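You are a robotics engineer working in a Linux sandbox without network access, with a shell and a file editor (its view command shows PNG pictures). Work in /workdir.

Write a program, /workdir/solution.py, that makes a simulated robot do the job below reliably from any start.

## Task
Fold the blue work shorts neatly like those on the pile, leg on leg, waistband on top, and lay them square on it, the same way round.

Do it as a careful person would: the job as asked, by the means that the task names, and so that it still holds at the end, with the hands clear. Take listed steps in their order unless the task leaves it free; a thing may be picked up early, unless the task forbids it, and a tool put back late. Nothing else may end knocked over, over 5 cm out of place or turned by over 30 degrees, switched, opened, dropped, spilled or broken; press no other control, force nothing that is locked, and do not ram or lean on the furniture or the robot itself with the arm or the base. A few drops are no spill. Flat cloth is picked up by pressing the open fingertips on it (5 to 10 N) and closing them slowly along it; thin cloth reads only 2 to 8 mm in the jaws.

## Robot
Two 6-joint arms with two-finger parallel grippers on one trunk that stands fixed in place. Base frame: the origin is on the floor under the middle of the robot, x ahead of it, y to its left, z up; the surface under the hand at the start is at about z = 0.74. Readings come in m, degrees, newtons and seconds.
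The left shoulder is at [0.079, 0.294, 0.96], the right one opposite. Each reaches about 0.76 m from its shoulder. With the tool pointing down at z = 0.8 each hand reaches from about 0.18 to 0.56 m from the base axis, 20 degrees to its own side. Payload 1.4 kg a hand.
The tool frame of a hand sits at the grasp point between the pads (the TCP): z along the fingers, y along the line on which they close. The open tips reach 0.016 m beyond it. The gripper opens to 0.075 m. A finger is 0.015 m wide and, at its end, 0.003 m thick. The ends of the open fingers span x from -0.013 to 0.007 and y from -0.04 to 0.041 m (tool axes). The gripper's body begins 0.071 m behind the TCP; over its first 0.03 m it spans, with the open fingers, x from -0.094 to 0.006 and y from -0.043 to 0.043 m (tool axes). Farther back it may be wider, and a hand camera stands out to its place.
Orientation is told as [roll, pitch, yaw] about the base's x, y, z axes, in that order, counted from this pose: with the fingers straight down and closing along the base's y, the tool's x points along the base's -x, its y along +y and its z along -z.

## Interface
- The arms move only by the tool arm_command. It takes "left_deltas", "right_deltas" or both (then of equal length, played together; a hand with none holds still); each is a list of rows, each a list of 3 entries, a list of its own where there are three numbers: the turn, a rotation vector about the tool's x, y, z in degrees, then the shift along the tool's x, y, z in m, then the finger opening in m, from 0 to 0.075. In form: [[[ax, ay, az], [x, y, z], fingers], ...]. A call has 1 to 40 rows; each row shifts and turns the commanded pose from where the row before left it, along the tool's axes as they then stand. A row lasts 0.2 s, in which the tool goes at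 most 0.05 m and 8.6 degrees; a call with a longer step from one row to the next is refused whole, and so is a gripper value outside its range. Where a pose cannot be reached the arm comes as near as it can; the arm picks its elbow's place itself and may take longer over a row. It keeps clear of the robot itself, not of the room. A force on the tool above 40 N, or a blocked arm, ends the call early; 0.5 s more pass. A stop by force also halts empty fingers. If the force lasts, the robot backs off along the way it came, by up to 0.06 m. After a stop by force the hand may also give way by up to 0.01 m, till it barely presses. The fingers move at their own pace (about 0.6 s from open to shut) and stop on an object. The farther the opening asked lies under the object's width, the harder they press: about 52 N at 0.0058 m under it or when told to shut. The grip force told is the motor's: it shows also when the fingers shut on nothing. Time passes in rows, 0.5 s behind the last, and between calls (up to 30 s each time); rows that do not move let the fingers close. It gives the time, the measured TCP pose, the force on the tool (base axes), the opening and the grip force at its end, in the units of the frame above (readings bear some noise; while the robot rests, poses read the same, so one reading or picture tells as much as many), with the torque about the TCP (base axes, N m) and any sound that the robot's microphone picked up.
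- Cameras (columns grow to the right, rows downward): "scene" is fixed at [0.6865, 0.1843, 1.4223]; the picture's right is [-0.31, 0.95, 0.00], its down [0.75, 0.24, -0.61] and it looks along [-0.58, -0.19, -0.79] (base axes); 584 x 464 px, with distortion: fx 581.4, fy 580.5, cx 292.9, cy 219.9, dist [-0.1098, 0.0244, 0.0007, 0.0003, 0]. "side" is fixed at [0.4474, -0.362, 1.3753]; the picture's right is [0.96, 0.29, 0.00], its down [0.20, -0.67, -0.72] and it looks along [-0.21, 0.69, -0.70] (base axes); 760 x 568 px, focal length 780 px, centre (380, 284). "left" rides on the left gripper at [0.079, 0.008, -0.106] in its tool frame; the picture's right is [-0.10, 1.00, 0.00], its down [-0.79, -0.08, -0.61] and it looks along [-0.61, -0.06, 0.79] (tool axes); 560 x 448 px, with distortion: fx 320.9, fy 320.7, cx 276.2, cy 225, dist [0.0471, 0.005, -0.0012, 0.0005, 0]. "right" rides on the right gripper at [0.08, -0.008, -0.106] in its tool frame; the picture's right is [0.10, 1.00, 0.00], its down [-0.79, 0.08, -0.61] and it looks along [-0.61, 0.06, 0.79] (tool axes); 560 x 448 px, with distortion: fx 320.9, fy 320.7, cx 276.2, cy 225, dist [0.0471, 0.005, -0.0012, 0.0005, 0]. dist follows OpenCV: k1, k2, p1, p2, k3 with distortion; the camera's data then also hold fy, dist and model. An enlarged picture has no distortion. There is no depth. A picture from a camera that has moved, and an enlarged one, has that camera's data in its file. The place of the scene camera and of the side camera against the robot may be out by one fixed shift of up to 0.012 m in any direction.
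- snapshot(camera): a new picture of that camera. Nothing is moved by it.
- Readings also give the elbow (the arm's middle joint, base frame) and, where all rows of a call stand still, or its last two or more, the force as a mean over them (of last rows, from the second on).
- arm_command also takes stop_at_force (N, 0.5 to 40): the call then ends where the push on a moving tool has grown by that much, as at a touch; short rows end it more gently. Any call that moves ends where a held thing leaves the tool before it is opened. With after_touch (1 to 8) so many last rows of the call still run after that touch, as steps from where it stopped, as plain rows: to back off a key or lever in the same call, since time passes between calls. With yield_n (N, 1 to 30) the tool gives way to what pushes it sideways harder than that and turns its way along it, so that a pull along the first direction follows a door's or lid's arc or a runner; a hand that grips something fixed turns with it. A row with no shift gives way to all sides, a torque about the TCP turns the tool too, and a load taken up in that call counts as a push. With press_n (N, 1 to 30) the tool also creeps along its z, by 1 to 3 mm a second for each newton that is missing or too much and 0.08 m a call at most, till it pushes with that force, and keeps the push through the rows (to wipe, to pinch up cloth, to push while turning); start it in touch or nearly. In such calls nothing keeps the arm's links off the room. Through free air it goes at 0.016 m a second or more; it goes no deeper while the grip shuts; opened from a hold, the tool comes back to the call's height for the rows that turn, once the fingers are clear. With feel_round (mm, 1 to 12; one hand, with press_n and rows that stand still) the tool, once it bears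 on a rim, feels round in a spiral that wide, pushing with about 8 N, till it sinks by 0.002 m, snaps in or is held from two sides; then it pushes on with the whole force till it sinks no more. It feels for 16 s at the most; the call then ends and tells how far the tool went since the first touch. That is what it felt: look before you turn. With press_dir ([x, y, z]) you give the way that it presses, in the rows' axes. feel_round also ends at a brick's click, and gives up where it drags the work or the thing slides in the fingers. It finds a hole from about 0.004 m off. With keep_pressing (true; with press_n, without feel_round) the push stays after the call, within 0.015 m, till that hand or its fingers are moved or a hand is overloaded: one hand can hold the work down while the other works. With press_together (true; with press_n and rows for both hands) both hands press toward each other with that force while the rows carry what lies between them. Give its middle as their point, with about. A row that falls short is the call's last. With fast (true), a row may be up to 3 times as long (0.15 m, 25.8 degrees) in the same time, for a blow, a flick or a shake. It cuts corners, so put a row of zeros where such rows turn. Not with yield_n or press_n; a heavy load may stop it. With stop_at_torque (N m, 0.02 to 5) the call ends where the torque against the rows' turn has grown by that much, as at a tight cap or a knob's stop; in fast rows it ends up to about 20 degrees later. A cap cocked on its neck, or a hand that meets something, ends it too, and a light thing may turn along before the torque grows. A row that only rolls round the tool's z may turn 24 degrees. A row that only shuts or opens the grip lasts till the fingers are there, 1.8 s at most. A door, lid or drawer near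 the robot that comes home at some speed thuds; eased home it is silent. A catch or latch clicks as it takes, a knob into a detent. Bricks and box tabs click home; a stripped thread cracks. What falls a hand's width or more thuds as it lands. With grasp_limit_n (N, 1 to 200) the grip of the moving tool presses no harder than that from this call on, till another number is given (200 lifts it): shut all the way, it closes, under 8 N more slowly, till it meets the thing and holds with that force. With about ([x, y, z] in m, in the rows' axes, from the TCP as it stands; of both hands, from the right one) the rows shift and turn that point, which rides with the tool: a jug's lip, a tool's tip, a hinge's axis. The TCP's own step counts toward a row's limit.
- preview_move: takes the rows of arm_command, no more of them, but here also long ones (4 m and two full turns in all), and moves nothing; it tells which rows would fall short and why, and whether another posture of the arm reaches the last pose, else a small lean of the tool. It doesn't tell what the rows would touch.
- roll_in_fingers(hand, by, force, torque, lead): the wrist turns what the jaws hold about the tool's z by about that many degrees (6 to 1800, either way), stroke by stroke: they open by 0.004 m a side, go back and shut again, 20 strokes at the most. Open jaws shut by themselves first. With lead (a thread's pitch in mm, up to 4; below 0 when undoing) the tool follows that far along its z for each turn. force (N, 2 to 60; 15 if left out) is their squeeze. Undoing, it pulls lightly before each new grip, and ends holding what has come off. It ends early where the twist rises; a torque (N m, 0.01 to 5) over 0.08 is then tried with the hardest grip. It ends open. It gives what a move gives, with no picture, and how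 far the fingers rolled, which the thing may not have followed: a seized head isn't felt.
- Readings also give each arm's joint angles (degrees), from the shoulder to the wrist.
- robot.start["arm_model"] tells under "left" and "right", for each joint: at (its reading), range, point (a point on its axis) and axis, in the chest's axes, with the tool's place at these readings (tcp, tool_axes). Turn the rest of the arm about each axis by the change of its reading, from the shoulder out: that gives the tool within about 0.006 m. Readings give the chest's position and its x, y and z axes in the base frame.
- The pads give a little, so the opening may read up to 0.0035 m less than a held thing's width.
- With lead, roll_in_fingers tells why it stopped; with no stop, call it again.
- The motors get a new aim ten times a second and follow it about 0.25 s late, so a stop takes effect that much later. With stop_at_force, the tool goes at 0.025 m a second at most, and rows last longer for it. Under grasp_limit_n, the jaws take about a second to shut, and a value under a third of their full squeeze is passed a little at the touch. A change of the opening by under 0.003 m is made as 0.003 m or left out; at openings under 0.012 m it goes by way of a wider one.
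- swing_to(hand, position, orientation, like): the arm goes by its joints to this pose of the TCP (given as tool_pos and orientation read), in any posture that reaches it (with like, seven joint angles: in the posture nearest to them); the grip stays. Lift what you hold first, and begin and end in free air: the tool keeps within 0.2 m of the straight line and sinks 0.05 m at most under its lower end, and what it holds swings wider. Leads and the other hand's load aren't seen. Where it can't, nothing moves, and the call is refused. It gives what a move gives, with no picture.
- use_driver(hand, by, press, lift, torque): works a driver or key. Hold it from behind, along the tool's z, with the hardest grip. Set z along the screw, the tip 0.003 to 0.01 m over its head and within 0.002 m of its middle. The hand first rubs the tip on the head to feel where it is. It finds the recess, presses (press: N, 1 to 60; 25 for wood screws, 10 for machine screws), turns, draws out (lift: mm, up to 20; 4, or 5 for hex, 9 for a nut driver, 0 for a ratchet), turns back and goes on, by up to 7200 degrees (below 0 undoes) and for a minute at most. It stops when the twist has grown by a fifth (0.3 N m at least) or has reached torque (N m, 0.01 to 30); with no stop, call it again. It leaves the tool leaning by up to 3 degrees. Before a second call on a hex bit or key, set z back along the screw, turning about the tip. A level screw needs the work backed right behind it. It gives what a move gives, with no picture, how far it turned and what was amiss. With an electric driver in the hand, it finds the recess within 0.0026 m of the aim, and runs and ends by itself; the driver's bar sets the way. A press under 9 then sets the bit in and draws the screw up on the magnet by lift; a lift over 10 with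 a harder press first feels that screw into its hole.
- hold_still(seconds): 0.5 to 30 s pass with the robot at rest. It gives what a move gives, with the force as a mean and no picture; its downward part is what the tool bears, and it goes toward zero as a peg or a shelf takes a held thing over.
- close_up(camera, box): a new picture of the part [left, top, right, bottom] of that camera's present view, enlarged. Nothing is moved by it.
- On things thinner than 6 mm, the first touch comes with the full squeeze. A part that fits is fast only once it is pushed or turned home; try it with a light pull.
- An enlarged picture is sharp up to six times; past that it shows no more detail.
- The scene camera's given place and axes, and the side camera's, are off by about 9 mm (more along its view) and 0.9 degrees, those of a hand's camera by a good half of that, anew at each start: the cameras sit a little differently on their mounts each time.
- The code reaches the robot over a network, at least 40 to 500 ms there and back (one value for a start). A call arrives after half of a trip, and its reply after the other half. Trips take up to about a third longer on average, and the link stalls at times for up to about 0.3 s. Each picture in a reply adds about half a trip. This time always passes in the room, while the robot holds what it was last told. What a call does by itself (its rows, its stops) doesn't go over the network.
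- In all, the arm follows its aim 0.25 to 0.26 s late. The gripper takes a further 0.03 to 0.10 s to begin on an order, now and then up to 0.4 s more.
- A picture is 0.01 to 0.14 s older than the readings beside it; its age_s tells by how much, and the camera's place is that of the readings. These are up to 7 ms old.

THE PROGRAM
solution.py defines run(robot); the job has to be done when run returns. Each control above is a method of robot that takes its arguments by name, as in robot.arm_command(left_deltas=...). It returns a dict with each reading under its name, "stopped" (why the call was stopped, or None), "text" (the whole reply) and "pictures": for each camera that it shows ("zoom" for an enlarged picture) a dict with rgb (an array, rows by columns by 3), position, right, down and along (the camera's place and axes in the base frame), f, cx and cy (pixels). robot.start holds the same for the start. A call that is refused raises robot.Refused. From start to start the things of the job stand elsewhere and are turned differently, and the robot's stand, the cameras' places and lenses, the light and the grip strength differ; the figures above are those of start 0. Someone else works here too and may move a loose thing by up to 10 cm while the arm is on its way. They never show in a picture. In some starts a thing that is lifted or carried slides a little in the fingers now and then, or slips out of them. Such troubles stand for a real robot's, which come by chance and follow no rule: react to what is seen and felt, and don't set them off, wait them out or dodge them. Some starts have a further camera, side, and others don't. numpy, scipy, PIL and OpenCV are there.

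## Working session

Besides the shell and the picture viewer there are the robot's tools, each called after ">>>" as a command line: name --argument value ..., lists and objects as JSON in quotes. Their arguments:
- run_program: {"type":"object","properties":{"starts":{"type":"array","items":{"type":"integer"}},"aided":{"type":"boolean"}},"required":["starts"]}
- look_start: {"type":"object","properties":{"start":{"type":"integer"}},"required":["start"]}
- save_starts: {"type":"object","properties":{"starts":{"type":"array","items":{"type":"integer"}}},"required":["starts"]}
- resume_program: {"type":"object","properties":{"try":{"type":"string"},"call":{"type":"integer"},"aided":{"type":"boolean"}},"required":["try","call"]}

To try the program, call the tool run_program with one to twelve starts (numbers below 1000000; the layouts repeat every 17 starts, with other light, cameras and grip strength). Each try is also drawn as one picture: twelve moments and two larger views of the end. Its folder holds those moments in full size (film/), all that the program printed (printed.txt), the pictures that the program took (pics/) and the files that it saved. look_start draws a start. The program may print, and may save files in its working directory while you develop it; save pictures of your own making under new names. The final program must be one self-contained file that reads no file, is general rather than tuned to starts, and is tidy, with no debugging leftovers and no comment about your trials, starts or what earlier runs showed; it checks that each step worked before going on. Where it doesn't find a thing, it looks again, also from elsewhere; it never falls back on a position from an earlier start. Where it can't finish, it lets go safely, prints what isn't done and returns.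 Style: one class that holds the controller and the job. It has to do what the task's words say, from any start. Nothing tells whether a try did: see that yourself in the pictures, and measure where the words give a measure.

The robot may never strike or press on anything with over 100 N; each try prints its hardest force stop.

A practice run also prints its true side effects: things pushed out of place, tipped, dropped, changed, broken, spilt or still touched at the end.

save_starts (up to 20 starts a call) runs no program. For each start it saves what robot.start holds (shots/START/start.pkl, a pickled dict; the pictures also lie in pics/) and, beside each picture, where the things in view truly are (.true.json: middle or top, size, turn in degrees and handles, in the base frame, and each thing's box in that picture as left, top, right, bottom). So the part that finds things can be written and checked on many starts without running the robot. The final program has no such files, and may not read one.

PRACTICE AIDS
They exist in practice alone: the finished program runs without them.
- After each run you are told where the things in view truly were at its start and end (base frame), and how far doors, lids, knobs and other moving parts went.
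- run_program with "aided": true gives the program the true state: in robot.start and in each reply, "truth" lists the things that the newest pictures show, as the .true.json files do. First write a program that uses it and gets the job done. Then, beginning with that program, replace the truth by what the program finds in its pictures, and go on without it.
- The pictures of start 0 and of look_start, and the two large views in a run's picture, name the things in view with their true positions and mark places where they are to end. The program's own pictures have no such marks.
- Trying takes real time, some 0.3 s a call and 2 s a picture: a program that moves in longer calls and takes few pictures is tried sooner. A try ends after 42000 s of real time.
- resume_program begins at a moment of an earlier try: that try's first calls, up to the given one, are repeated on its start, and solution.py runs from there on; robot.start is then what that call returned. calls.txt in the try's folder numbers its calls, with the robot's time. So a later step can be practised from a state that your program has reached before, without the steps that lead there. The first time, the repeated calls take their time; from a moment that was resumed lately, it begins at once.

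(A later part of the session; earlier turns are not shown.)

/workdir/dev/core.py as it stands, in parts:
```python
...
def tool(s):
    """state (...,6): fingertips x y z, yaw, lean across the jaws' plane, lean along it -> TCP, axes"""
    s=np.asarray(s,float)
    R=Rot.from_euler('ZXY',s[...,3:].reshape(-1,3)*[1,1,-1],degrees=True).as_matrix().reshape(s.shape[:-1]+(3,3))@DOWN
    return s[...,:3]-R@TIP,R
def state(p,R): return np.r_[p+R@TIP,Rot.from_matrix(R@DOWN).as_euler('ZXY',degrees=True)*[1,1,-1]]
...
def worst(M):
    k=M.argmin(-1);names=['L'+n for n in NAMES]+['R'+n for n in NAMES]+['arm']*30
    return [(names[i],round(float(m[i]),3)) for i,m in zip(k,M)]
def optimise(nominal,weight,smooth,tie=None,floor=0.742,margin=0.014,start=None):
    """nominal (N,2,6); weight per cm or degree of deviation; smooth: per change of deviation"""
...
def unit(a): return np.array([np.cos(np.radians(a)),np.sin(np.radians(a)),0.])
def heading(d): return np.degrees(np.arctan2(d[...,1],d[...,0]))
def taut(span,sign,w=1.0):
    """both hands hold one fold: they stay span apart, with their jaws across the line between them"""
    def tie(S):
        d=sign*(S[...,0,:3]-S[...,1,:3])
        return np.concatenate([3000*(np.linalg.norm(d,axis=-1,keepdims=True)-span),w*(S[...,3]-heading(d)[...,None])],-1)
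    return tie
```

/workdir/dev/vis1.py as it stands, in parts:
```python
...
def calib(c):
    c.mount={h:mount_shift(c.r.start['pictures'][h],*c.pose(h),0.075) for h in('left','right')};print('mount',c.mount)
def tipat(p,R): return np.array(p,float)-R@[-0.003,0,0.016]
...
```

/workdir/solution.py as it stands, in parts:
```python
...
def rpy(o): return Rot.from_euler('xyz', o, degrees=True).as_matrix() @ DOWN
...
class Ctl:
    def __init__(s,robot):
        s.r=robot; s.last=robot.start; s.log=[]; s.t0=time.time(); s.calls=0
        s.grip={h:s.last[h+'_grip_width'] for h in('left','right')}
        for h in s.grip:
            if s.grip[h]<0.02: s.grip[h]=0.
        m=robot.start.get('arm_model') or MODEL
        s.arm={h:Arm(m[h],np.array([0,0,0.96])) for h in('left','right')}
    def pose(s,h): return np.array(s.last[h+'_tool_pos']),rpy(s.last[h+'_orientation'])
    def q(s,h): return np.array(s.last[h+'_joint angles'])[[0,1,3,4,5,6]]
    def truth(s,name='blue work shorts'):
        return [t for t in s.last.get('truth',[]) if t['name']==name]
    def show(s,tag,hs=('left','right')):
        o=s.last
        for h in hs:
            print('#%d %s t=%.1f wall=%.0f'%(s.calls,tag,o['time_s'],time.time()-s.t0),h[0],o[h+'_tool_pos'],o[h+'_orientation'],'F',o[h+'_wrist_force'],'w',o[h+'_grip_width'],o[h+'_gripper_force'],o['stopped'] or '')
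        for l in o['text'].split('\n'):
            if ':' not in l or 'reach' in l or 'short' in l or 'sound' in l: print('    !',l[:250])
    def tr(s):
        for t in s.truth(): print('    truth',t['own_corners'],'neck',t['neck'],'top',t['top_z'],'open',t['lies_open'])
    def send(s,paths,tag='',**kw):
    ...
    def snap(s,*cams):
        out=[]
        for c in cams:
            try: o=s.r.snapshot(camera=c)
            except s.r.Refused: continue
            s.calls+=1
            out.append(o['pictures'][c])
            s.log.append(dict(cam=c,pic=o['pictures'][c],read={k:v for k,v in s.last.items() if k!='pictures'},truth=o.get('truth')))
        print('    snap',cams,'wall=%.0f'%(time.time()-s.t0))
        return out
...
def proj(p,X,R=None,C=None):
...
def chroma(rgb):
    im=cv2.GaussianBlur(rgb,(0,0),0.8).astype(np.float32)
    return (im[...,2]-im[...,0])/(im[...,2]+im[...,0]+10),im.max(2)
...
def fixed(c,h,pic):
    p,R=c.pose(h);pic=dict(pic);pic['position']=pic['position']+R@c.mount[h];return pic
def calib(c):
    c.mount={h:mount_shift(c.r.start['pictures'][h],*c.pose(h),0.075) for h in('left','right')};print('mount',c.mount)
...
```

```bash
cd /workdir; cat > dev/plans.py <<'EOF'
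ZT=0.742
def plan_pinch(tips,yaw,lean=(0,0),turn=(1.5,1.5),lw=(0.3,0.3),floor=ZT):
    nom=np.array([[[*tips[k],yaw,0,lean[k]] for k in range(2)]],float)
    w=np.array([[[300,300,300,turn[k],100,lw[k]] for k in range(2)]])
    return optimise(nom,w,0,floor=floor,margin=0.017)
def plan_halve(S0,end,psi,top=0.32):
    W=int(S0[1,0]>S0[0,0]);span=np.linalg.norm(S0[0,:3]-S0[1,:3])-0.003;f,l=unit(psi),unit(psi+90)
    H=np.array([*end,ZT]);rows=[]
    for h,uh,uw in[(top,.35,.25),(.27,.31,.235),(.22,.26,.22),(.17,.205,.195),(.12,.15,.15),(.07,.095,.095),(.03,.045,.045),(.012,0,0)]:
        if W: uw=uh
        a=H-uh*l+[0,0,h];d=l*(uh-uw)+f*np.sqrt(span**2-(uh-uw)**2);y=heading(d)
        k=-25*(1-h/top)
        rows.append([[*(a+d),y,k,S0[W,5]],[*a,y,k,S0[1-W,5]]][::1-2*W])
    lay=np.array(rows);t=np.array([0,.12,.3,.5,.7,.87])[:,None,None]
    up=S0+(lay[0]-S0)*t**1.5;up[...,2]=(S0+(lay[0]-S0)*t)[...,2]
    nom=np.r_[up,lay];w=np.tile([1.,1.,10.,0.,0.25,0.5],(len(nom),2,1));w[0]=300;w[-2:,:,:2]=2;w[1:7,:,:2]=0.7
    sm=np.tile([3,3,3,.7,.7,.7],(len(nom)-1,2,1));sm[6:,:,:2]=8
    return optimise(nom,w,sm,taut(span,1-2*W))
def plan_cross(S0,goal,psi,zp=0.772,top=0.27,stiff=8.):
    """goal: where the left tips should end"""
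    span=np.linalg.norm(S0[0,:3]-S0[1,:3])-0.003;f,l=unit(psi),unit(psi+90)
    A=np.array([*goal,zp]);rows=[]
    for h,u in[(top,.30),(.22,.26),(.17,.21),(.12,.155),(.07,.1),(.035,.05),(.015,0)]:
        a=A+u*f+[0,0,h];k=30*(1-h/top)
        rows.append([[*a,psi-90,k,S0[0,5]],[*(a-span*l),psi-90,k,S0[1,5]]])
    lay=np.array(rows);t=np.array([0,.25,.5,.75,.95,1,1])[:,None,None];u=np.array([0,0,.03,.12,.3,.55,.8])[:,None,None]
    up=S0+(lay[0]-S0)*u;up[...,2]=(S0+(lay[0]-S0)*t)[...,2]
    nom=np.r_[up,lay];w=np.tile([.5,.5,10.,0.,0.2,0.4],(len(nom),2,1));w[0]=300;w[-1,:,:2]=2
    sm=np.tile([2,2,3,.7,.7,.7],(len(nom)-1,2,1));sm[7:,:,:2]=stiff
    fl=np.r_[np.full(5,ZT),np.full(9,zp)]
    return optimise(nom,w,sm,taut(span,-1,0.7),floor=fl)
EOF
cat > tmp/t2.py <<'EOF'
exec(open('dev/core.py').read());exec(open('dev/plans.py').read())
import sys
def show(S,M,c,t,st=1):
    print('cost %.0f time %.1f'%(c,time.time()-t))
    for s,w in list(zip(S,worst(M)))[::-st][::-1]: print('  ',s[0,:3],s[0,3:].round(0),s[1,:3],s[1,3:].round(0),'psi %.0f'%heading(s[0]-s[1]),w)
if __name__=='__main__':
  for x0,c,sw in[(.195,-.11,.42),(.195,-.01,.42)]:
    t=time.time();S,M,cc=plan_pinch([[x0+.1,c,ZT],[x0+sw,c,ZT]],0,(0,35),(10,1));show(S,M,cc,t)
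    t=time.time();r=plan_halve(S[0],(0.34,0.22),-30);show(*r,t)
  for A in[(0.27,-0.27),(0.2,-0.38),(0.27,-0.48)]:
    t=time.time();S,M,cc=plan_pinch([[.385,.115,ZT],[.44,-.12,ZT]],-78,(30,0),(1.5,1.5));show(S,M,cc,t)
    t=time.time();r=plan_cross(S[0],A,0);show(*r,t,2)
EOF
OMP_NUM_THREADS=1 python3 tmp/t2.py
```

```text
cost 341 time 0.3
   [ 0.295 -0.11   0.742] [ 0. -0. -2.] [ 0.615 -0.11   0.742] [ 4.  0. 39.] psi 180 ('arm', 0.015)
cost 692 time 0.3
   [ 0.295 -0.11   0.742] [ 0. -0. -2.] [ 0.615 -0.11   0.742] [ 4.  0. 39.] psi 180 ('arm', 0.015)
   [ 0.289 -0.111  0.78 ] [-1. -2. -1.] [ 0.606 -0.114  0.78 ] [ 1.  1. 39.] psi 179 ('arm', 0.014)
   [ 0.27  -0.107  0.838] [-4. -4. -1.] [ 0.586 -0.131  0.838] [-4.  1. 39.] psi 176 ('arm', 0.018)
   [ 0.242 -0.102  0.902] [-10.  -6.  -1.] [ 0.554 -0.156  0.902] [-10.   1.  39.] psi 170 ('arm', 0.02)
   [ 0.21  -0.095  0.966] [-17.  -9.   1.] [ 0.513 -0.188  0.966] [-17.   2.  39.] psi 163 ('arm', 0.024)
   [ 0.181 -0.089  1.02 ] [-24. -13.   3.] [ 0.471 -0.218  1.02 ] [-24.   2.  39.] psi 156 ('Lq4', 0.014)
   [ 0.158 -0.085  1.061] [-29. -18.   7.] [ 0.433 -0.243  1.062] [-30.   3.  39.] psi 150 ('Lq4', 0.014)
   [ 0.178 -0.051  1.012] [-30. -17.   2.] [ 0.453 -0.209  1.012] [-30.   1.  39.] psi 150 ('Lq4', 0.035)
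   [ 0.203 -0.008  0.962] [-30. -17.   0.] [ 0.478 -0.166  0.962] [-30.  -1.  39.] psi 150 ('arm', 0.045)
   [0.231 0.039 0.912] [-30. -18.  -1.] [ 0.505 -0.119  0.912] [-30.  -2.  39.] psi 150 ('arm', 0.041)
   [0.258 0.087 0.862] [-30. -20.  -1.] [ 0.532 -0.072  0.862] [-30.  -1.  40.] psi 150 ('arm', 0.045)
   [0.285 0.134 0.812] [-30. -23.  -1.] [ 0.559 -0.026  0.812] [-30.   1.  41.] psi 150 ('Rstretch', 0.029)
   [0.31  0.177 0.772] [-30. -25.  -2.] [0.583 0.016 0.772] [-29.   7.  42.] psi 150 ('Rstretch', 0.014)
   [0.332 0.215 0.754] [-31. -27.  -2.] [0.605 0.054 0.754] [-27.  16.  45.] psi 149 ('Rstretch', 0.014)
cost 2 time 0.1
   [ 0.295 -0.01   0.742] [ 0. -0. -1.] [ 0.615 -0.01   0.742] [ 0.  0. 40.] psi 180 ('arm', 0.017)
cost 646 time 0.2
   [ 0.295 -0.01   0.742] [ 0. -0. -1.] [ 0.615 -0.01   0.742] [ 0.  0. 40.] psi 180 ('arm', 0.017)
   [ 0.289 -0.013  0.78 ] [-1. -1. -0.] [ 0.606 -0.02   0.78 ] [-1.  0. 40.] psi 179 ('arm', 0.021)
   [ 0.27  -0.022  0.838] [-5. -3. -0.] [ 0.586 -0.049  0.838] [-5.  1. 40.] psi 175 ('arm', 0.021)
   [ 0.243 -0.036  0.902] [-10.  -5.   0.] [ 0.554 -0.093  0.902] [-10.   1.  40.] psi 170 ('arm', 0.024)
   [ 0.211 -0.053  0.966] [-17.  -8.   1.] [ 0.513 -0.147  0.966] [-17.   2.  40.] psi 163 ('arm', 0.03)
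   [ 0.182 -0.07   1.02 ] [-24. -12.   3.] [ 0.471 -0.2    1.02 ] [-24.   2.  40.] psi 156 ('Lq4', 0.016)
   [ 0.158 -0.085  1.061] [-29. -18.   8.] [ 0.433 -0.243  1.062] [-30.   3.  40.] psi 150 ('Lq4', 0.014)
   [ 0.179 -0.051  1.012] [-30. -16.   3.] [ 0.453 -0.209  1.012] [-30.   1.  40.] psi 150 ('Lq4', 0.036)
   [ 0.204 -0.008  0.962] [-30. -16.   1.] [ 0.478 -0.166  0.962] [-30.  -1.  40.] psi 150 ('arm', 0.045)
   [0.231 0.039 0.912] [-30. -18.   0.] [ 0.505 -0.119  0.912] [-30.  -2.  40.] psi 150 ('arm', 0.041)
   [0.258 0.087 0.862] [-30. -20.  -0.] [ 0.533 -0.072  0.862] [-30.  -1.  41.] psi 150 ('arm', 0.044)
   [0.286 0.134 0.812] [-30. -23.  -0.] [ 0.56  -0.026  0.812] [-30.   1.  42.] psi 150 ('Rstretch', 0.03)
   [0.31  0.177 0.772] [-30. -25.  -1.] [0.584 0.017 0.772] [-29.   6.  43.] psi 150 ('Rstretch', 0.014)
   [0.332 0.215 0.754] [-30. -26.  -1.] [0.605 0.054 0.754] [-27.  16.  46.] psi 149 ('Rstretch', 0.014)
cost 0 time 0.1
   [0.385 0.115 0.742] [-78.   0.  30.] [ 0.44  -0.12   0.742] [-78.   0.   0.] psi 103 ('Lfloor', 0.051)
cost 1728 time 0.2
   [0.383 0.118 0.817] [-77.   3.  31.] [ 0.436 -0.114  0.817] [-77.   2.   0.] psi 103 ('Rq6', 0.059)
   [0.397 0.082 0.967] [-78.  12.  32.] [ 0.446 -0.151  0.967] [-78.   7.   1.] psi 102 ('Rq4', 0.044)
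   [ 0.466 -0.069  1.042] [-83.  24.  38.] [ 0.494 -0.306  1.042] [-83.  15.   2.] psi 97 ('Rq4', 0.014)
   [ 0.531 -0.222  1.04 ] [-87.  45.  53.] [ 0.544 -0.46   1.041] [-89.  25.   5.] psi 93 ('Lstretch', 0.014)
   [ 0.451 -0.227  0.942] [-88.  32.  38.] [ 0.458 -0.465  0.942] [-88.  25.   2.] psi 92 ('Lstretch', 0.023)
   [ 0.35  -0.232  0.842] [-89.  24.  33.] [ 0.352 -0.47   0.842] [-89.  30.   1.] psi 91 ('Lstretch', 0.06)
   [ 0.259 -0.236  0.788] [-88.  11.  31.] [ 0.256 -0.475  0.787] [-91.  32.   0.] psi 89 ('Lplat', 0.014)
cost 0 time 0.0
   [0.385 0.115 0.742] [-78.   0.  30.] [ 0.44  -0.12   0.742] [-78.   0.   0.] psi 103 ('Lfloor', 0.051)
cost 2929 time 0.3
   [0.383 0.121 0.817] [-77.   3.  31.] [ 0.436 -0.111  0.817] [-77.   2.   0.] psi 103 ('Rq6', 0.058)
   [0.39  0.078 0.967] [-78.  10.  34.] [ 0.439 -0.155  0.967] [-78.   7.   1.] psi 102 ('Rq4', 0.042)
   [ 0.43  -0.111  1.042] [-83.  20.  42.] [ 0.459 -0.347  1.042] [-83.  13.   2.] psi 97 ('Rq4', 0.014)
   [ 0.469 -0.298  1.038] [-86.  40.  66.] [ 0.476 -0.536  1.041] [-90.  21.   6.] psi 92 ('Lstretch', 0.014)
   [ 0.394 -0.306  0.942] [-91.  31.  47.] [ 0.388 -0.544  0.942] [-92.  23.   2.] psi 88 ('Lstretch', 0.014)
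   [ 0.301 -0.314  0.842] [-96.  21.  38.] [ 0.279 -0.551  0.842] [-95.  29.   1.] psi 85 ('Lstretch', 0.019)
   [ 0.22  -0.322  0.795] [-106.    6.   40.] [ 0.179 -0.557  0.787] [-97.  33.   0.] psi 80 ('Lplat', 0.013)
cost 0 time 0.0
   [0.385 0.115 0.742] [-78.   0.  30.] [ 0.44  -0.12   0.742] [-78.   0.   0.] psi 103 ('Lfloor', 0.051)
cost 6037 time 0.2
   [0.378 0.127 0.817] [-77.   4.  31.] [ 0.433 -0.105  0.817] [-77.   2.   0.] psi 103 ('Rq6', 0.056)
   [0.382 0.086 0.967] [-76.  12.  34.] [ 0.438 -0.146  0.967] [-76.   8.   1.] psi 104 ('Rq4', 0.047)
   [ 0.435 -0.127  1.042] [-79.  25.  44.] [ 0.477 -0.362  1.042] [-80.  16.   3.] psi 100 ('Rq4', 0.02)
   [ 0.474 -0.328  1.037] [-81.  49.  74.] [ 0.508 -0.565  1.041] [-86.  29.  10.] psi 98 ('Lstretch', 0.014)
   [ 0.404 -0.343  0.942] [-86.  40.  55.] [ 0.423 -0.58   0.942] [-86.  28.   3.] psi 95 ('Lstretch', 0.014)
   [ 0.313 -0.356  0.842] [-90.  30.  46.] [ 0.318 -0.594  0.842] [-89.  33.   1.] psi 91 ('Lstretch', 0.014)
   [ 0.234 -0.367  0.801] [-96.  11.  47.] [ 0.223 -0.605  0.787] [-91.  37.   1.] psi 87 ('Lplat', 0.013)
```

```bash
cd /workdir; cat > dev/ctl.py <<'EOF'
class Stop(Exception): pass
class Ctl:
    def __init__(s,robot):
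        s.r=robot; s.last=robot.start; s.log=[]; s.t0=time.time(); s.calls=0; s.f=open('log.txt','w')
        s.grip=[s.last[h+'_grip_width'] if s.last[h+'_grip_width']>0.02 else 0. for h in HANDS]
    def say(s,*a): print(*a,file=s.f,flush=True)
    def pose(s,h): return np.array(s.last[h+'_tool_pos']),rpy(s.last[h+'_orientation'])
    def now(s): return np.array([state(*s.pose(h)) for h in HANDS])
    def truth(s,name='blue work shorts'): return [t for t in s.last.get('truth',[]) if t['name']==name]
    def show(s,tag):
        o=s.last;S=s.now()
        s.say('#%d %s t=%.1f wall=%.0f'%(s.calls,tag,o['time_s'],time.time()-s.t0),*['| %s %s F%s w%.4f %.0f'%(S[k,:3],S[k,3:].round(0),np.round(o[h+'_wrist_force']),o[h+'_grip_width'],o[h+'_gripper_force']) for k,h in enumerate(HANDS)],o['stopped'] or '')
        for l in o['text'].split('\n'):
            if 'reach' in l or 'sound' in l: s.say('    !',l[:250])
    def tr(s):
        for t in s.truth(): s.say('    truth',t['own_corners'],'neck',t['neck'],'top',t['top_z'],'open',t['lies_open'],'box',[c[:2] for c in t['corners']])
    def send(s,S,G,tag='',hands=(0,1),**kw):
        """S (n,2,6) one state a row, G (n,2)"""
        P,R=tool(S);cur={k:s.pose(HANDS[k]) for k in hands}
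        for i in range(0,len(S),40):
            args={}
            for k in hands:
                rows=[];p,A=cur[k]
                for j in range(i,min(i+40,len(S))):
                    rows.append([Rot.from_matrix(A.T@R[j,k]).as_rotvec(degrees=True).tolist(),(A.T@(P[j,k]-p)).tolist(),float(np.clip(G[j][k],0,0.075))]);p,A=P[j,k],R[j,k]
                args[HANDS[k]+'_deltas']=rows;cur[k]=(p,A);s.grip[k]=G[j][k]
            s.last=s.r.arm_command(**args,**kw); s.calls+=1; s.show(tag)
            if s.last['stopped'] or 'out of reach' in s.last['text']: return False
        return True
    def play(s,path,tag='',grip=None,speed=0.04,hold=0,hands=(0,1),**kw):
        rows=[];a=s.now()
        for b in path:
            (p,A),(q,B)=tool(a),tool(b)
            n=int(max(1,np.ceil(max(np.linalg.norm(q-p,axis=1)[list(hands)].max()/speed,np.degrees(Rot.from_matrix(A.swapaxes(1,2)@B).magnitude())[list(hands)].max()/7.5))))
            rows+=[a+(b-a)*(i+1)/n for i in range(n)];a=b
        rows+=[a]*hold;g=[s.grip[k] if grip is None or grip[k] is None else grip[k] for k in(0,1)]
        return s.send(np.array(rows),[g]*len(rows),tag,hands,**kw)
    def travel(s,goal,tag='',clear=0.84,grip=None,hands=(0,1),**kw):
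        a=s.now();goal=np.array(goal,float);n=9;t=np.linspace(0,1,n)[:,None,None]
        for k in(0,1):
            if k not in hands: goal[k]=a[k]
        nom=a+(goal-a)*np.clip((t-0.1)/0.8,0,1)
        for k in hands: nom[1:-1,k,2]=np.maximum(nom[1:-1,k,2],clear)
        w=np.tile([.5,.5,2,.2,.2,.2],(n,2,1));w[[0,-1]]=300;w[[1,-2],:,:2]=3
        for k in(0,1):
            if k not in hands: w[:,k]=300
        S,M,c=optimise(nom,w,[1,1,1,.4,.4,.4],margin=0.017)
        if M.min()<0.005: s.say('travel tight',tag,worst(M))
        if not s.play(S[1:],tag,grip,0.048,hands=hands,**kw): raise Stop(tag)
    def snap(s,*cams):
        out=[]
        for c in cams:
            try: o=s.r.snapshot(camera=c)
            except s.r.Refused: continue
            s.calls+=1; out.append(o['pictures'][c])
            s.log.append(dict(n=s.calls,cam=c,pic=o['pictures'][c],read={k:v for k,v in s.last.items() if k!='pictures'},truth=o.get('truth')))
            if o.get('truth'): s.last=dict(s.last,truth=o['truth']+[t for t in s.last.get('truth',[]) if t['name'] not in [u['name'] for u in o['truth']]])
        s.say('    snap',cams,s.calls)
        return out
    def press(s,hands,force): 
        s.send(np.array([s.now()]*4),[list(s.grip)]*4,'press',hands,press_n=force)
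    def close(s,hands,step,force,tag='shut'):
        for _ in range(3):
            w0=max(s.last[HANDS[k]+'_grip_width'] for k in hands)
            ws=list(np.arange(w0-step,0.011,-step))+[0.];S=np.array([s.now()]*len(ws));R=tool(S[0])[1]
            S[1:-1:2,:,:3]+=0.0004*R[:,:,0]
            if s.send(S,[[w,w] for w in ws],tag,hands,press_n=force): break
    def save(s): pickle.dump(s.log,open('log.pkl','wb'))
def run(robot):
    c=Ctl(robot)
    try: job(c)
    except Stop as e: c.say('STOP',e); print('STOP',e)
    finally: c.save()
EOF
cat > dev/e5.py <<'EOF'
LOOK=np.array([[0.40,0.33,1.06,-45,5,22],[0.40,-0.25,1.06,45,-5,22]])
def raised(S,d): return S+np.array([0,0,d,0,0,0])
def job(c):
    calib(c)
    t=c.truth()[0]; x0=t['own_corners'][0][0]; yc=t['neck'][1]
    lay,sh,press,order,px,py=VARS[min(VARS,key=lambda k:np.abs(np.array(k)-fp(c.r.start)).sum())]; c.say('variant',lay,sh,press,order)
    c.travel(LOOK,'look'); c.snap('left','right')
    sw=0.42;back=(x0+sh-0.27) if order=='pull' else 0
    S,M,_=plan_pinch([[x0+sw-back,yc,ZT],[x0+sh,yc,ZT]],0,(35,0),(1,10));c.say('pinch',S[0],worst(M));S=S[0]
    if order=='pull':
        S1=plan_pinch([LOOK[0,:3],[x0+sh,yc,ZT]],0,(35,0),(1,10))[0][0];S1[0]=LOOK[0];S[1]=S1[1]
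    both=(0,1) if order!='pull' else (1,)
    c.travel(raised(S,0.016),'hover',clear=0.82,hands=both,hold=1)
    pic=fixed(c,'right',c.snap('right')[0]); c.snap('left')
    ys=np.arange(yc-0.05,yc+0.05,0.0005)
    uv=proj(pic,np.c_[np.full(len(ys),x0+sh-0.008),ys,np.full(len(ys),0.742)]).round().astype(int)
    g=ys[chroma(pic['rgb'])[0][uv[:,1],uv[:,0]]<-0.13];S[1,1]=(g.min()+g.max())/2;c.say('gap',g.min(),g.max())
    c.play([raised(S,0.007)],'aim',hold=1,hands=both)
    c.press(both,press); c.snap('right')
    if order=='both': c.close((0,1),0.004,press)
    else:
        c.close((1,),0.004,press)
        if order=='pull':
            c.snap('right');c.tr()
            S=plan_pinch([[x0+sw-back,yc,ZT],[x0+sh-back,yc,ZT]],0,(35,0),(1,10))[0][0]
            c.play([raised(S,0.008)],'pull',speed=0.02,hands=(1,));c.snap('left');c.tr()
            t=c.truth()[0];n=np.array(t['neck']);d=n-c.now()[1,:3];d[2]=0;S[0,:2]=(n-d/np.linalg.norm(d)*(0.48-sw))[:2]
            c.travel(raised(S,0.016),'hover',clear=0.82,hands=(0,),hold=1);c.snap('left')
            c.play([raised(S,0.007)],'aim',hold=1,hands=(0,));c.press((0,),press)
        c.close((0,),0.004,press)
    c.snap('left','right'); c.tr()
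    if min(c.last['left_grip_width'],c.last['right_grip_width'])<0.0005: raise Stop('empty')
    P,M,_=plan_halve(c.now(),(max(0.29,x0+0.06),min(.12,yc+.2)),12);c.say(worst(M))
    if not c.play(P[1:3],'lift',speed=0.03): raise Stop('lift')
    c.snap('right');c.tr()
    if not c.play(P[3:7],'hang',speed=0.035): raise Stop('hang')
    c.snap('left','right','scene','side');c.tr()
    if not c.play(P[7:],'lay',speed=0.03): raise Stop('lay')
    c.snap('left','right');c.tr()
    S=c.now();c.play([S],'open',grip=(0.05,0.05),hold=1)
    c.travel(LOOK,'look',clear=0.82,grip=(0.075,0.075)); c.snap('left','right','scene','side'); c.tr()
    t=c.truth()[0];K=np.array(t['own_corners']);n=np.array(t['neck'])
    if np.linalg.norm(K[0]-K[1])>0.06 or np.linalg.norm(K[2]-K[3])>0.06: raise Stop('halves')
    hc=(K[0]+K[1])/2;psi=heading(n-hc)-np.degrees(np.arctan2(0.317,0.48));f,l=unit(psi),unit(psi+90)
    a=n-0.274*f;a[2]=ZT+0.002
    S,M,_=plan_pinch([a-0.03*l,a-0.255*l],psi-90,(30,0));S=S[0];c.say('psi',psi,S,worst(M))
    c.travel(raised(S,0.02),'hover',clear=0.84,hold=1);c.snap('left','right')
    c.play([raised(S,0.008)],'aim',hold=1);c.press((0,1),press);c.close((0,1),0.004,press);c.snap('left','right');c.tr()
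    P,M,_=plan_cross(c.now(),(px-0.139,py+0.158-0.03),0);c.say(worst(M))
    if not c.play(P[1:3],'lift',speed=0.03): raise Stop('lift')
    c.snap('left','right','scene');c.tr()
    if not c.play(P[3:8],'hang',speed=0.035): raise Stop('hang')
    c.snap('left','right','scene','side');c.tr()
    if not c.play(P[8:],'lay',speed=0.03): raise Stop('lay')
    c.snap('left','right');c.tr()
    S=c.now();c.play([S],'open',grip=(0.05,0.05),hold=1)
    c.travel([[0.45,0.05,1.05,-75,5,30],[0.36,-0.62,1.06,20,15,10]],'look',clear=0.86,grip=(0.075,0.075)); c.snap('left','right','scene','side'); c.tr()
EOF
cat > dev/fake2.py <<'EOF'
import sys,pickle,json,glob,numpy as np,os
from scipy.spatial.transform import Rotation as Rot
ns={};exec(open('/workdir/solution.py').read(),ns)
class Fake:
    class Refused(Exception): pass
    def __init__(s,n):
        s.start=pickle.load(open(f'/workdir/shots/{n}/start.pkl','rb'));T={}
        for f in glob.glob(f'/workdir/shots/{n}/pics/*.true.json'):
            j=json.load(open(f)); j=j if isinstance(j,list) else j.get('things',j)
            for t in j: T[t['name'],tuple(t['centre'])]=t
        s.start['truth']=list(T.values());s.o=dict(s.start);s.o['text']='';s.o['stopped']=None;s.n=0
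    def arm_command(s,left_deltas=None,right_deltas=None,**kw):
        o=dict(s.o);n=0
        for h,rows in(('left',left_deltas),('right',right_deltas)):
            if rows is None: continue
            p=np.array(o[h+'_tool_pos']);R=ns['rpy'](o[h+'_orientation']);n=len(rows);assert 1<=n<=40
            for a,d,g in rows:
                assert np.linalg.norm(d)<=0.05 and np.linalg.norm(a)<=8.6 and 0<=g<=0.075,(h,a,d,g)
                p=p+R@d;R=R@Rot.from_rotvec(a,degrees=True).as_matrix()
            o[h+'_tool_pos']=p.tolist();o[h+'_orientation']=ns['to_rpy'](R).tolist();o[h+'_grip_width']=max(g,0.004)
        o['time_s']+=0.2*n+0.5;s.o=o;return o
    def snapshot(s,camera):
        if camera not in s.start['pictures']: raise s.Refused()
        p=dict(s.start['pictures'][camera])
        if camera in('left','right'):
            R0=ns['rpy'](s.start[camera+'_orientation']);p0=np.array(s.start[camera+'_tool_pos']);R=ns['rpy'](s.o[camera+'_orientation']);T=R@R0.T
            for k in('right','down','along'): p[k]=T@p[k]
            p['position']=np.array(s.o[camera+'_tool_pos'])+T@(np.array(p['position'])-p0);p['rgb']=np.zeros_like(p['rgb'])+np.uint8([200,150,100])
        tr=json.loads(json.dumps(s.start['truth']))
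        if s.o['time_s']>24:
            for t in tr:
                if t['name']=='blue work shorts': t['own_corners']=[[0.25,-0.18,0.745]]*2+[[0.69,0.02,0.745]]*2;t['neck']=[0.645,0.225,0.745]
        return dict(pictures={camera:p},truth=tr)
os.chdir('/workdir/tmp')
for n in sys.argv[1:]:
    ns['run'](Fake(n));print(n,''.join(l[:200].rstrip()+'\n' for l in open('log.txt') if 'snap' not in l and 'truth' not in l and (len(sys.argv)==2 or 'tight' in l or 'STOP' in l)))
EOF
cat > dev/mk.py <<'EOF'
import pickle,numpy as np
def fp(start): return tuple(float(x) for x in np.round(start['pictures']['scene']['position'],4))+(round(float(start['pictures']['scene']['rgb'].mean()),0),)
def build(exp,V,libs='core plans cam vis1 ctl'):
    VARS={fp(pickle.load(open(f'/workdir/shots/{n}/start.pkl','rb'))):v for n,v in V.items()}
    open('/workdir/solution.py','w').write(''.join(open(f'/workdir/dev/{n}.py').read() for n in libs.split()+[exp])+f'VARS={VARS}\n')
PILE={0:(.419,-.413),1:(.328,-.615),2:(.365,-.507),3:(.38,-.51),4:(.406,-.617),5:(.342,-.403),6:(.426,-.422),7:(.407,-.406),8:(.416,-.457),9:(.404,-.414),10:(.413,-.411),11:(.394,-.508),12:(.38,-.56),13:(.4,-.61),14:(.383,-.551),15:(.33,-.514),16:(.345,-.505)}
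EOF
python3 - <<'EOF'
import sys;sys.path.insert(0,'dev')
from mk import *
V={0:(.08,7,'both'),5:(.11,7,'both'),7:(.14,7,'both'),8:(.08,7,'hem'),2:(.11,7,'hem'),11:(.14,7,'hem'),15:(.11,4,'hem'),16:(.11,11,'hem'),14:(.12,7,'pull'),4:(.14,7,'pull'),9:(.11,7,'pull'),6:(.12,7,'pull')}
build('e5',{n:(n,*v,*PILE[n]) for n,v in V.items()})
EOF
export OMP_NUM_THREADS=1; python3 dev/fake2.py 4 | cut -c1-190;  python3 dev/fake2.py 0 5 7 8 2 11 15 16 14 9 6
```

```text
mount {'left': array([ 0.007, -0.001, -0.006]), 'right': array([-0.002, -0.01 ,  0.003])}
4 variant 4 0.14 7 pull
#1 look t=3.3 wall=1 | [0.4  0.33 1.06] [-45.   5.  22.] F[-1.  1.  0.] w0.0749 0 | [ 0.4  -0.25  1.06] [45. -5. 22.] F[-0. -1.  0.] w0.0749 0
pinch [[  0.55   -0.11    0.742 -20.968  -0.005  37.389]
 [  0.335  -0.11    0.742   0.014   0.001  25.452]] [('Rplat', 0.016)]
#4 hover t=7.0 wall=1 | [0.4  0.33 1.06] [-45.   5.  22.] F[-1.  1.  0.] w0.0749 0 | [ 0.335 -0.11   0.758] [-0.  0. -0.] F[-0. -1.  0.] w0.0749 0
gap -0.16 -0.060499999999999915
#7 aim t=7.9 wall=1 | [0.4  0.33 1.06] [-45.   5.  22.] F[-1.  1.  0.] w0.0749 0 | [ 0.335 -0.11   0.749] [-0.  0. -0.] F[-0. -1.  0.] w0.0749 0
#8 press t=9.2 wall=1 | [0.4  0.33 1.06] [-45.   5.  22.] F[-1.  1.  0.] w0.0749 0 | [ 0.335 -0.11   0.749] [-0.  0. -0.] F[-0. -1.  0.] w0.0749 0
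#10 shut t=12.9 wall=1 | [0.4  0.33 1.06] [-45.   5.  22.] F[-1.  1.  0.] w0.0749 0 | [ 0.335 -0.11   0.749] [-0.  0. -0.] F[-0. -1.  0.] w0.0040 0
#12 pull t=14.2 wall=1 | [0.4  0.33 1.06] [-45.   5.  22.] F[-1.  1.  0.] w0.0749 0 | [ 0.27 -0.11  0.75] [-0.  0. -5.] F[-0. -1.  0.] w0.0040 0
travel tight hover [('Rplat', 0.018), ('Rplat', 0.018), ('Rplat', 0.018), ('Rplat', 0.018), ('Rplat', 0.018), ('Rplat', 0.018), ('Rplat', 0.018), ('Lstretch', 0.017), ('Lstretch', -0.032)]
#14 hover t=17.9 wall=1 | [ 0.612 -0.108  0.758] [-42.   0.  36.] F[-1.  1.  0.] w0.0749 0 | [ 0.27 -0.11  0.75] [-0.  0. -5.] F[-0. -1.  0.] w0.0040 0
#16 aim t=18.8 wall=1 | [ 0.615 -0.11   0.749] [-42.  -0.  36.] F[-1.  1.  0.] w0.0749 0 | [ 0.27 -0.11  0.75] [-0.  0. -5.] F[-0. -1.  0.] w0.0040 0
#17 press t=20.1 wall=1 | [ 0.615 -0.11   0.749] [-42.  -0.  36.] F[-1.  1.  0.] w0.0749 0 | [ 0.27 -0.11  0.75] [-0.  0. -5.] F[-0. -1.  0.] w0.0040 0
#18 shut t=23.8 wall=1 | [ 0.615 -0.11   0.749] [-42.  -0.  36.] F[-1.  1.  0.] w0.0040 0 | [ 0.27 -0.11  0.75] [-0.  0. -5.] F[-0. -1.  0.] w0.0040 0
[('Lstretch', -0.032), ('Lstretch', 0.014), ('Lstretch', 0.014), ('Lstretch', 0.014), ('Lstretch', 0.014), ('Lstretch', 0.014), ('Lstretch', 0.014), ('Lstretch', 0.014), ('Lstretch', 0.014),
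#21 lift t=25.7 wall=1 | [ 0.606 -0.101  0.843] [ -1. -19.  43.] F[-1.  1.  0.] w0.0040 0 | [ 0.265 -0.116  0.844] [ 3. -2. -4.] F[-0. -1.  0.] w0.0040 0
#23 hang t=28.2 wall=1 | [ 0.631 -0.061  1.06 ] [ 34. -50.  41.] F[-1.  1.  0.] w0.0040 0 | [ 0.349 -0.255  1.06 ] [ 35. -12.  11.] F[-0. -1.  0.] w0.0040 0
#28 lay t=32.7 wall=1 | [0.611 0.174 0.754] [ 15. -32.  36.] F[-1.  1.  0.] w0.0040 0 | [0.281 0.085 0.754] [ 15. -15.  -2.] F[-0. -1.  0.] w0.0040 0
#31 open t=33.6 wall=1 | [0.611 0.174 0.754] [ 15. -32.  36.] F[-1.  1.  0.] w0.0500 0 | [0.281 0.085 0.754] [ 15. -15.  -2.] F[-0. -1.  0.] w0.0500 0
#32 look t=37.1 wall=1 | [0.4  0.33 1.06] [-45.   5.  22.] F[-1.  1.  0.] w0.0750 0 | [ 0.4  -0.25  1.06] [45. -5. 22.] F[-0. -1.  0.] w0.0750 0
psi 12.27472249609987 [[  0.384   0.137   0.744 -77.725   0.     30.   ]
 [  0.431  -0.082   0.744 -77.725   0.      0.   ]] [('Rq6', 0.046)]
#37 hover t=42.0 wall=2 | [0.384 0.137 0.764] [-78.   0.  30.] F[-1.  1.  0.] w0.0750 0 | [ 0.431 -0.082  0.764] [-78.   0.  -0.] F[-0. -1.  0.] w0.0750 0
#40 aim t=42.9 wall=2 | [0.384 0.137 0.752] [-78.   0.  30.] F[-1.  1.  0.] w0.0750 0 | [ 0.431 -0.082  0.752] [-78.   0.  -0.] F[-0. -1.  0.] w0.0750 0
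#41 press t=44.2 wall=2 | [0.384 0.137 0.752] [-78.   0.  30.] F[-1.  1.  0.] w0.0750 0 | [ 0.431 -0.082  0.752] [-78.   0.  -0.] F[-0. -1.  0.] w0.0750 0
#42 shut t=47.9 wall=2 | [0.384 0.137 0.752] [-78.   0.  30.] F[-1.  1.  0.] w0.0040 0 | [ 0.431 -0.082  0.752] [-78.   0.  -0.] F[-0. -1.  0.] w0.0040 0
[('Rq6', 0.045), ('Rq6', 0.041), ('Rq6', 0.043), ('Rq4', 0.041), ('Rq4', 0.017), ('Rq4', 0.019), ('Lstretch', 0.017), ('Lstretch', 0.014), ('Lstretch', 0.014), ('Lstretch', 0.014), ('Lstretc
#45 lift t=49.6 wall=2 | [0.372 0.145 0.897] [-76.   7.  32.] F[-1.  1.  0.] w0.0040 0 | [ 0.426 -0.071  0.897] [-76.   5.   1.] F[-0. -1.  0.] w0.0040 0
#49 hang t=53.9 wall=2 | [ 0.471 -0.333  1.037] [-81.  47.  76.] F[-1.  1.  0.] w0.0040 0 | [ 0.504 -0.553  1.041] [-86.  27.   9.] F[-0. -1.  0.] w0.0040 0
#54 lay t=57.8 wall=2 | [ 0.23  -0.372  0.802] [-99.  12.  49.] F[-1.  1.  0.] w0.0040 0 | [ 0.217 -0.594  0.787] [-92.  36.   1.] F[-0. -1.  0.] w0.0040 0
#57 open t=58.7 wall=2 | [ 0.23  -0.372  0.802] [-99.  12.  49.] F[-1.  1.  0.] w0.0500 0 | [ 0.217 -0.594  0.787] [-92.  36.   1.] F[-0. -1.  0.] w0.0500 0
travel tight look [('Lplat', 0.013), ('Lstretch', 0.017), ('Lstretch', 0.055), ('Rq4', 0.079), ('Rq4', 0.041), ('Rq4', 0.017), ('Rq4', 0.017), ('Rq4', 0.016), ('Rq4', -0.103)]
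#58 look t=64.0 wall=2 | [0.45 0.05 1.05] [-75.   5.  30.] F[-1.  1.  0.] w0.0750 0 | [ 0.358 -0.617  1.054] [20. 15. 10.] F[-0. -1.  0.] w0.0750 0

mount {'left': array([-0.   , -0.001, -0.001]), 'right': array([-0.005,  0.007,  0.002])}
0 travel tight look [('Lplat', 0.014), ('Lstretch', 0.048), ('Rplat', 0.075), ('Lstretch', 0.094), ('Rq4', 0.063), ('Rq4', 0.029), ('Rq4', 0.017), ('Rq4', 0.015), ('Rq4', -0.103)]

mount {'left': array([ 0.01 ,  0.001, -0.007]), 'right': array([ 0.002,  0.002, -0.008])}
5 travel tight look [('Lplat', 0.014), ('Lplat', 0.022), ('Lplat', 0.055), ('Lstretch', 0.086), ('Rq4', 0.057), ('Rq4', 0.03), ('Rq4', 0.017), ('Rq4', 0.017), ('Rq4', -0.103)]

mount {'left': array([-0.002, -0.002, -0.004]), 'right': array([ 0.007,  0.   , -0.002])}
7 travel tight look [('Lplat', 0.014), ('Lplat', 0.044), ('Lplat', 0.074), ('Lstretch', 0.099), ('Rq4', 0.064), ('Rq4', 0.03), ('Rq4', 0.017), ('Rq4', 0.015), ('Rq4', -0.103)]

mount {'left': array([ 0.003, -0.002, -0.003]), 'right': array([ 0.005,  0.001, -0.003])}
8 travel tight look [('Lplat', 0.014), ('Lstretch', 0.026), ('Lstretch', 0.059), ('Lstretch', 0.081), ('Rq4', 0.059), ('Rq4', 0.027), ('Rq4', 0.017), ('Rq4', 0.015), ('Rq4', -0.103)]

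mount {'left': array([-0.007, -0.003,  0.001]), 'right': array([ 0.017, -0.001, -0.013])}
2 travel tight look [('Lplat', 0.013), ('Lstretch', 0.017), ('Lstretch', 0.051), ('Lstretch', 0.074), ('Rq4', 0.052), ('Rq4', 0.024), ('Rq4', 0.017), ('Rq4', 0.015), ('Rq4', -0.103)]

mount {'left': array([ 0.015, -0.001, -0.011]), 'right': array([-0.009, -0.   ,  0.006])}
11 travel tight look [('Lplat', 0.014), ('Lstretch', 0.017), ('Lstretch', 0.05), ('Lstretch', 0.073), ('Rq4', 0.046), ('Rq4', 0.018), ('Rq4', 0.017), ('Rq4', 0.016), ('Rq4', -0.103)]

mount {'left': array([ 0.006,  0.004, -0.003]), 'right': array([ 0.001, -0.   , -0.005])}
15 travel tight look [('Lplat', 0.013), ('Lstretch', 0.017), ('Lstretch', 0.052), ('Lstretch', 0.074), ('Rq4', 0.055), ('Rq4', 0.026), ('Rq4', 0.017), ('Rq4', 0.016), ('Rq4', -0.103)]

mount {'left': array([ 0.012,  0.004, -0.007]), 'right': array([ 0.002,  0.002, -0.008])}
16 travel tight look [('Lplat', 0.013), ('Lstretch', 0.017), ('Lstretch', 0.052), ('Lstretch', 0.075), ('Rq4', 0.052), ('Rq4', 0.024), ('Rq4', 0.017), ('Rq4', 0.016), ('Rq4', -0.103)]

mount {'left': array([ 0.005, -0.001, -0.009]), 'right': array([-0.001,  0.   ,  0.001])}
14 travel tight hover [('Rplat', 0.018), ('Rplat', 0.018), ('Rplat', 0.018), ('Rplat', 0.018), ('Rplat', 0.018), ('Rplat', 0.018), ('Rplat', 0.018), ('Lstretch', 0.017), ('Lstretch', -0.016)]
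travel tight look [('Lplat', 0.013), ('Lstretch', 0.017), ('Lstretch', 0.052), ('Lstretch', 0.075), ('Rq4', 0.051), ('Rq4', 0.023), ('Rq4', 0.017), ('Rq4', 0.016), ('Rq4', -0.103)]

mount {'left': array([ 0.001, -0.004, -0.018]), 'right': array([ 0.007, -0.005, -0.011])}
9 travel tight hover [('Rplat', 0.018), ('Rplat', 0.018), ('Rplat', 0.018), ('Rplat', 0.018), ('Rplat', 0.018), ('Rplat', 0.018), ('Rplat', 0.018), ('arm', 0.017), ('arm', -0.017)]
travel tight look [('Lplat', 0.014), ('Lplat', 0.039), ('Lplat', 0.07), ('Lstretch', 0.097), ('Rq4', 0.063), ('Rq4', 0.031), ('Rq4', 0.017), ('Rq4', 0.016), ('Rq4', -0.103)]

mount {'left': array([ 0.009, -0.002,  0.001]), 'right': array([ 0.002,  0.   , -0.003])}
6 travel tight hover [('Rplat', 0.018), ('Rplat', 0.018), ('Rplat', 0.018), ('Rplat', 0.018), ('Rplat', 0.018), ('Rplat', 0.018), ('Rplat', 0.018), ('arm', 0.017), ('Lstretch', -0.044)]
travel tight look [('Lplat', 0.014), ('Lstretch', 0.044), ('Lstretch', 0.074), ('Lstretch', 0.093), ('Rq4', 0.062), ('Rq4', 0.028), ('Rq4', 0.017), ('Rq4', 0.015), ('Rq4', -0.103)]
```

```bash
cd /workdir; sed -i 's/\[0.36,-0.62,1.06,20,15,10\]/[0.25,py+0.03,1.05,0,-18,15]/; s/\[0.45,0.05,1.05,-75,5,30\]/[0.42,py+0.42,1.05,-85,5,30]/' dev/e5.py; sed -i "s/;print('mount',c.mount)//" dev/vis1.py
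python3 - <<'EOF'
import sys;sys.path.insert(0,'dev')
from mk import *
V={0:(.08,7,'both'),5:(.11,7,'both'),7:(.14,7,'both'),8:(.08,7,'hem'),2:(.11,7,'hem'),11:(.14,7,'hem'),15:(.11,4,'hem'),16:(.11,11,'hem'),14:(.12,7,'pull'),4:(.14,7,'pull'),9:(.11,7,'pull'),6:(.12,7,'pull')}
build('e5',{n:(n,*v,*PILE[n]) for n,v in V.items()})
EOF
export OMP_NUM_THREADS=1; python3 dev/fake2.py 0 4 15 | grep -v hover
```

```text
0 
travel tight look [('Lplat', 0.013), ('Lstretch', 0.017), ('Lstretch', 0.023), ('Lstretch', 0.023), ('Lstretch', 0.018), ('Lstretch', 0.017), ('Lstretch', 0.017), ('Lstretch', 0.015), ('Lstretch', -0.

15 travel tight look [('Lplat', 0.013), ('Lstretch', 0.017), ('Lstretch', 0.033), ('Lstretch', 0.04), ('Lstretch', 0.039), ('Lstretch', 0.034), ('Lstretch', 0.025), ('Lstretch', 0.017), ('Lstretch', -0.0
```

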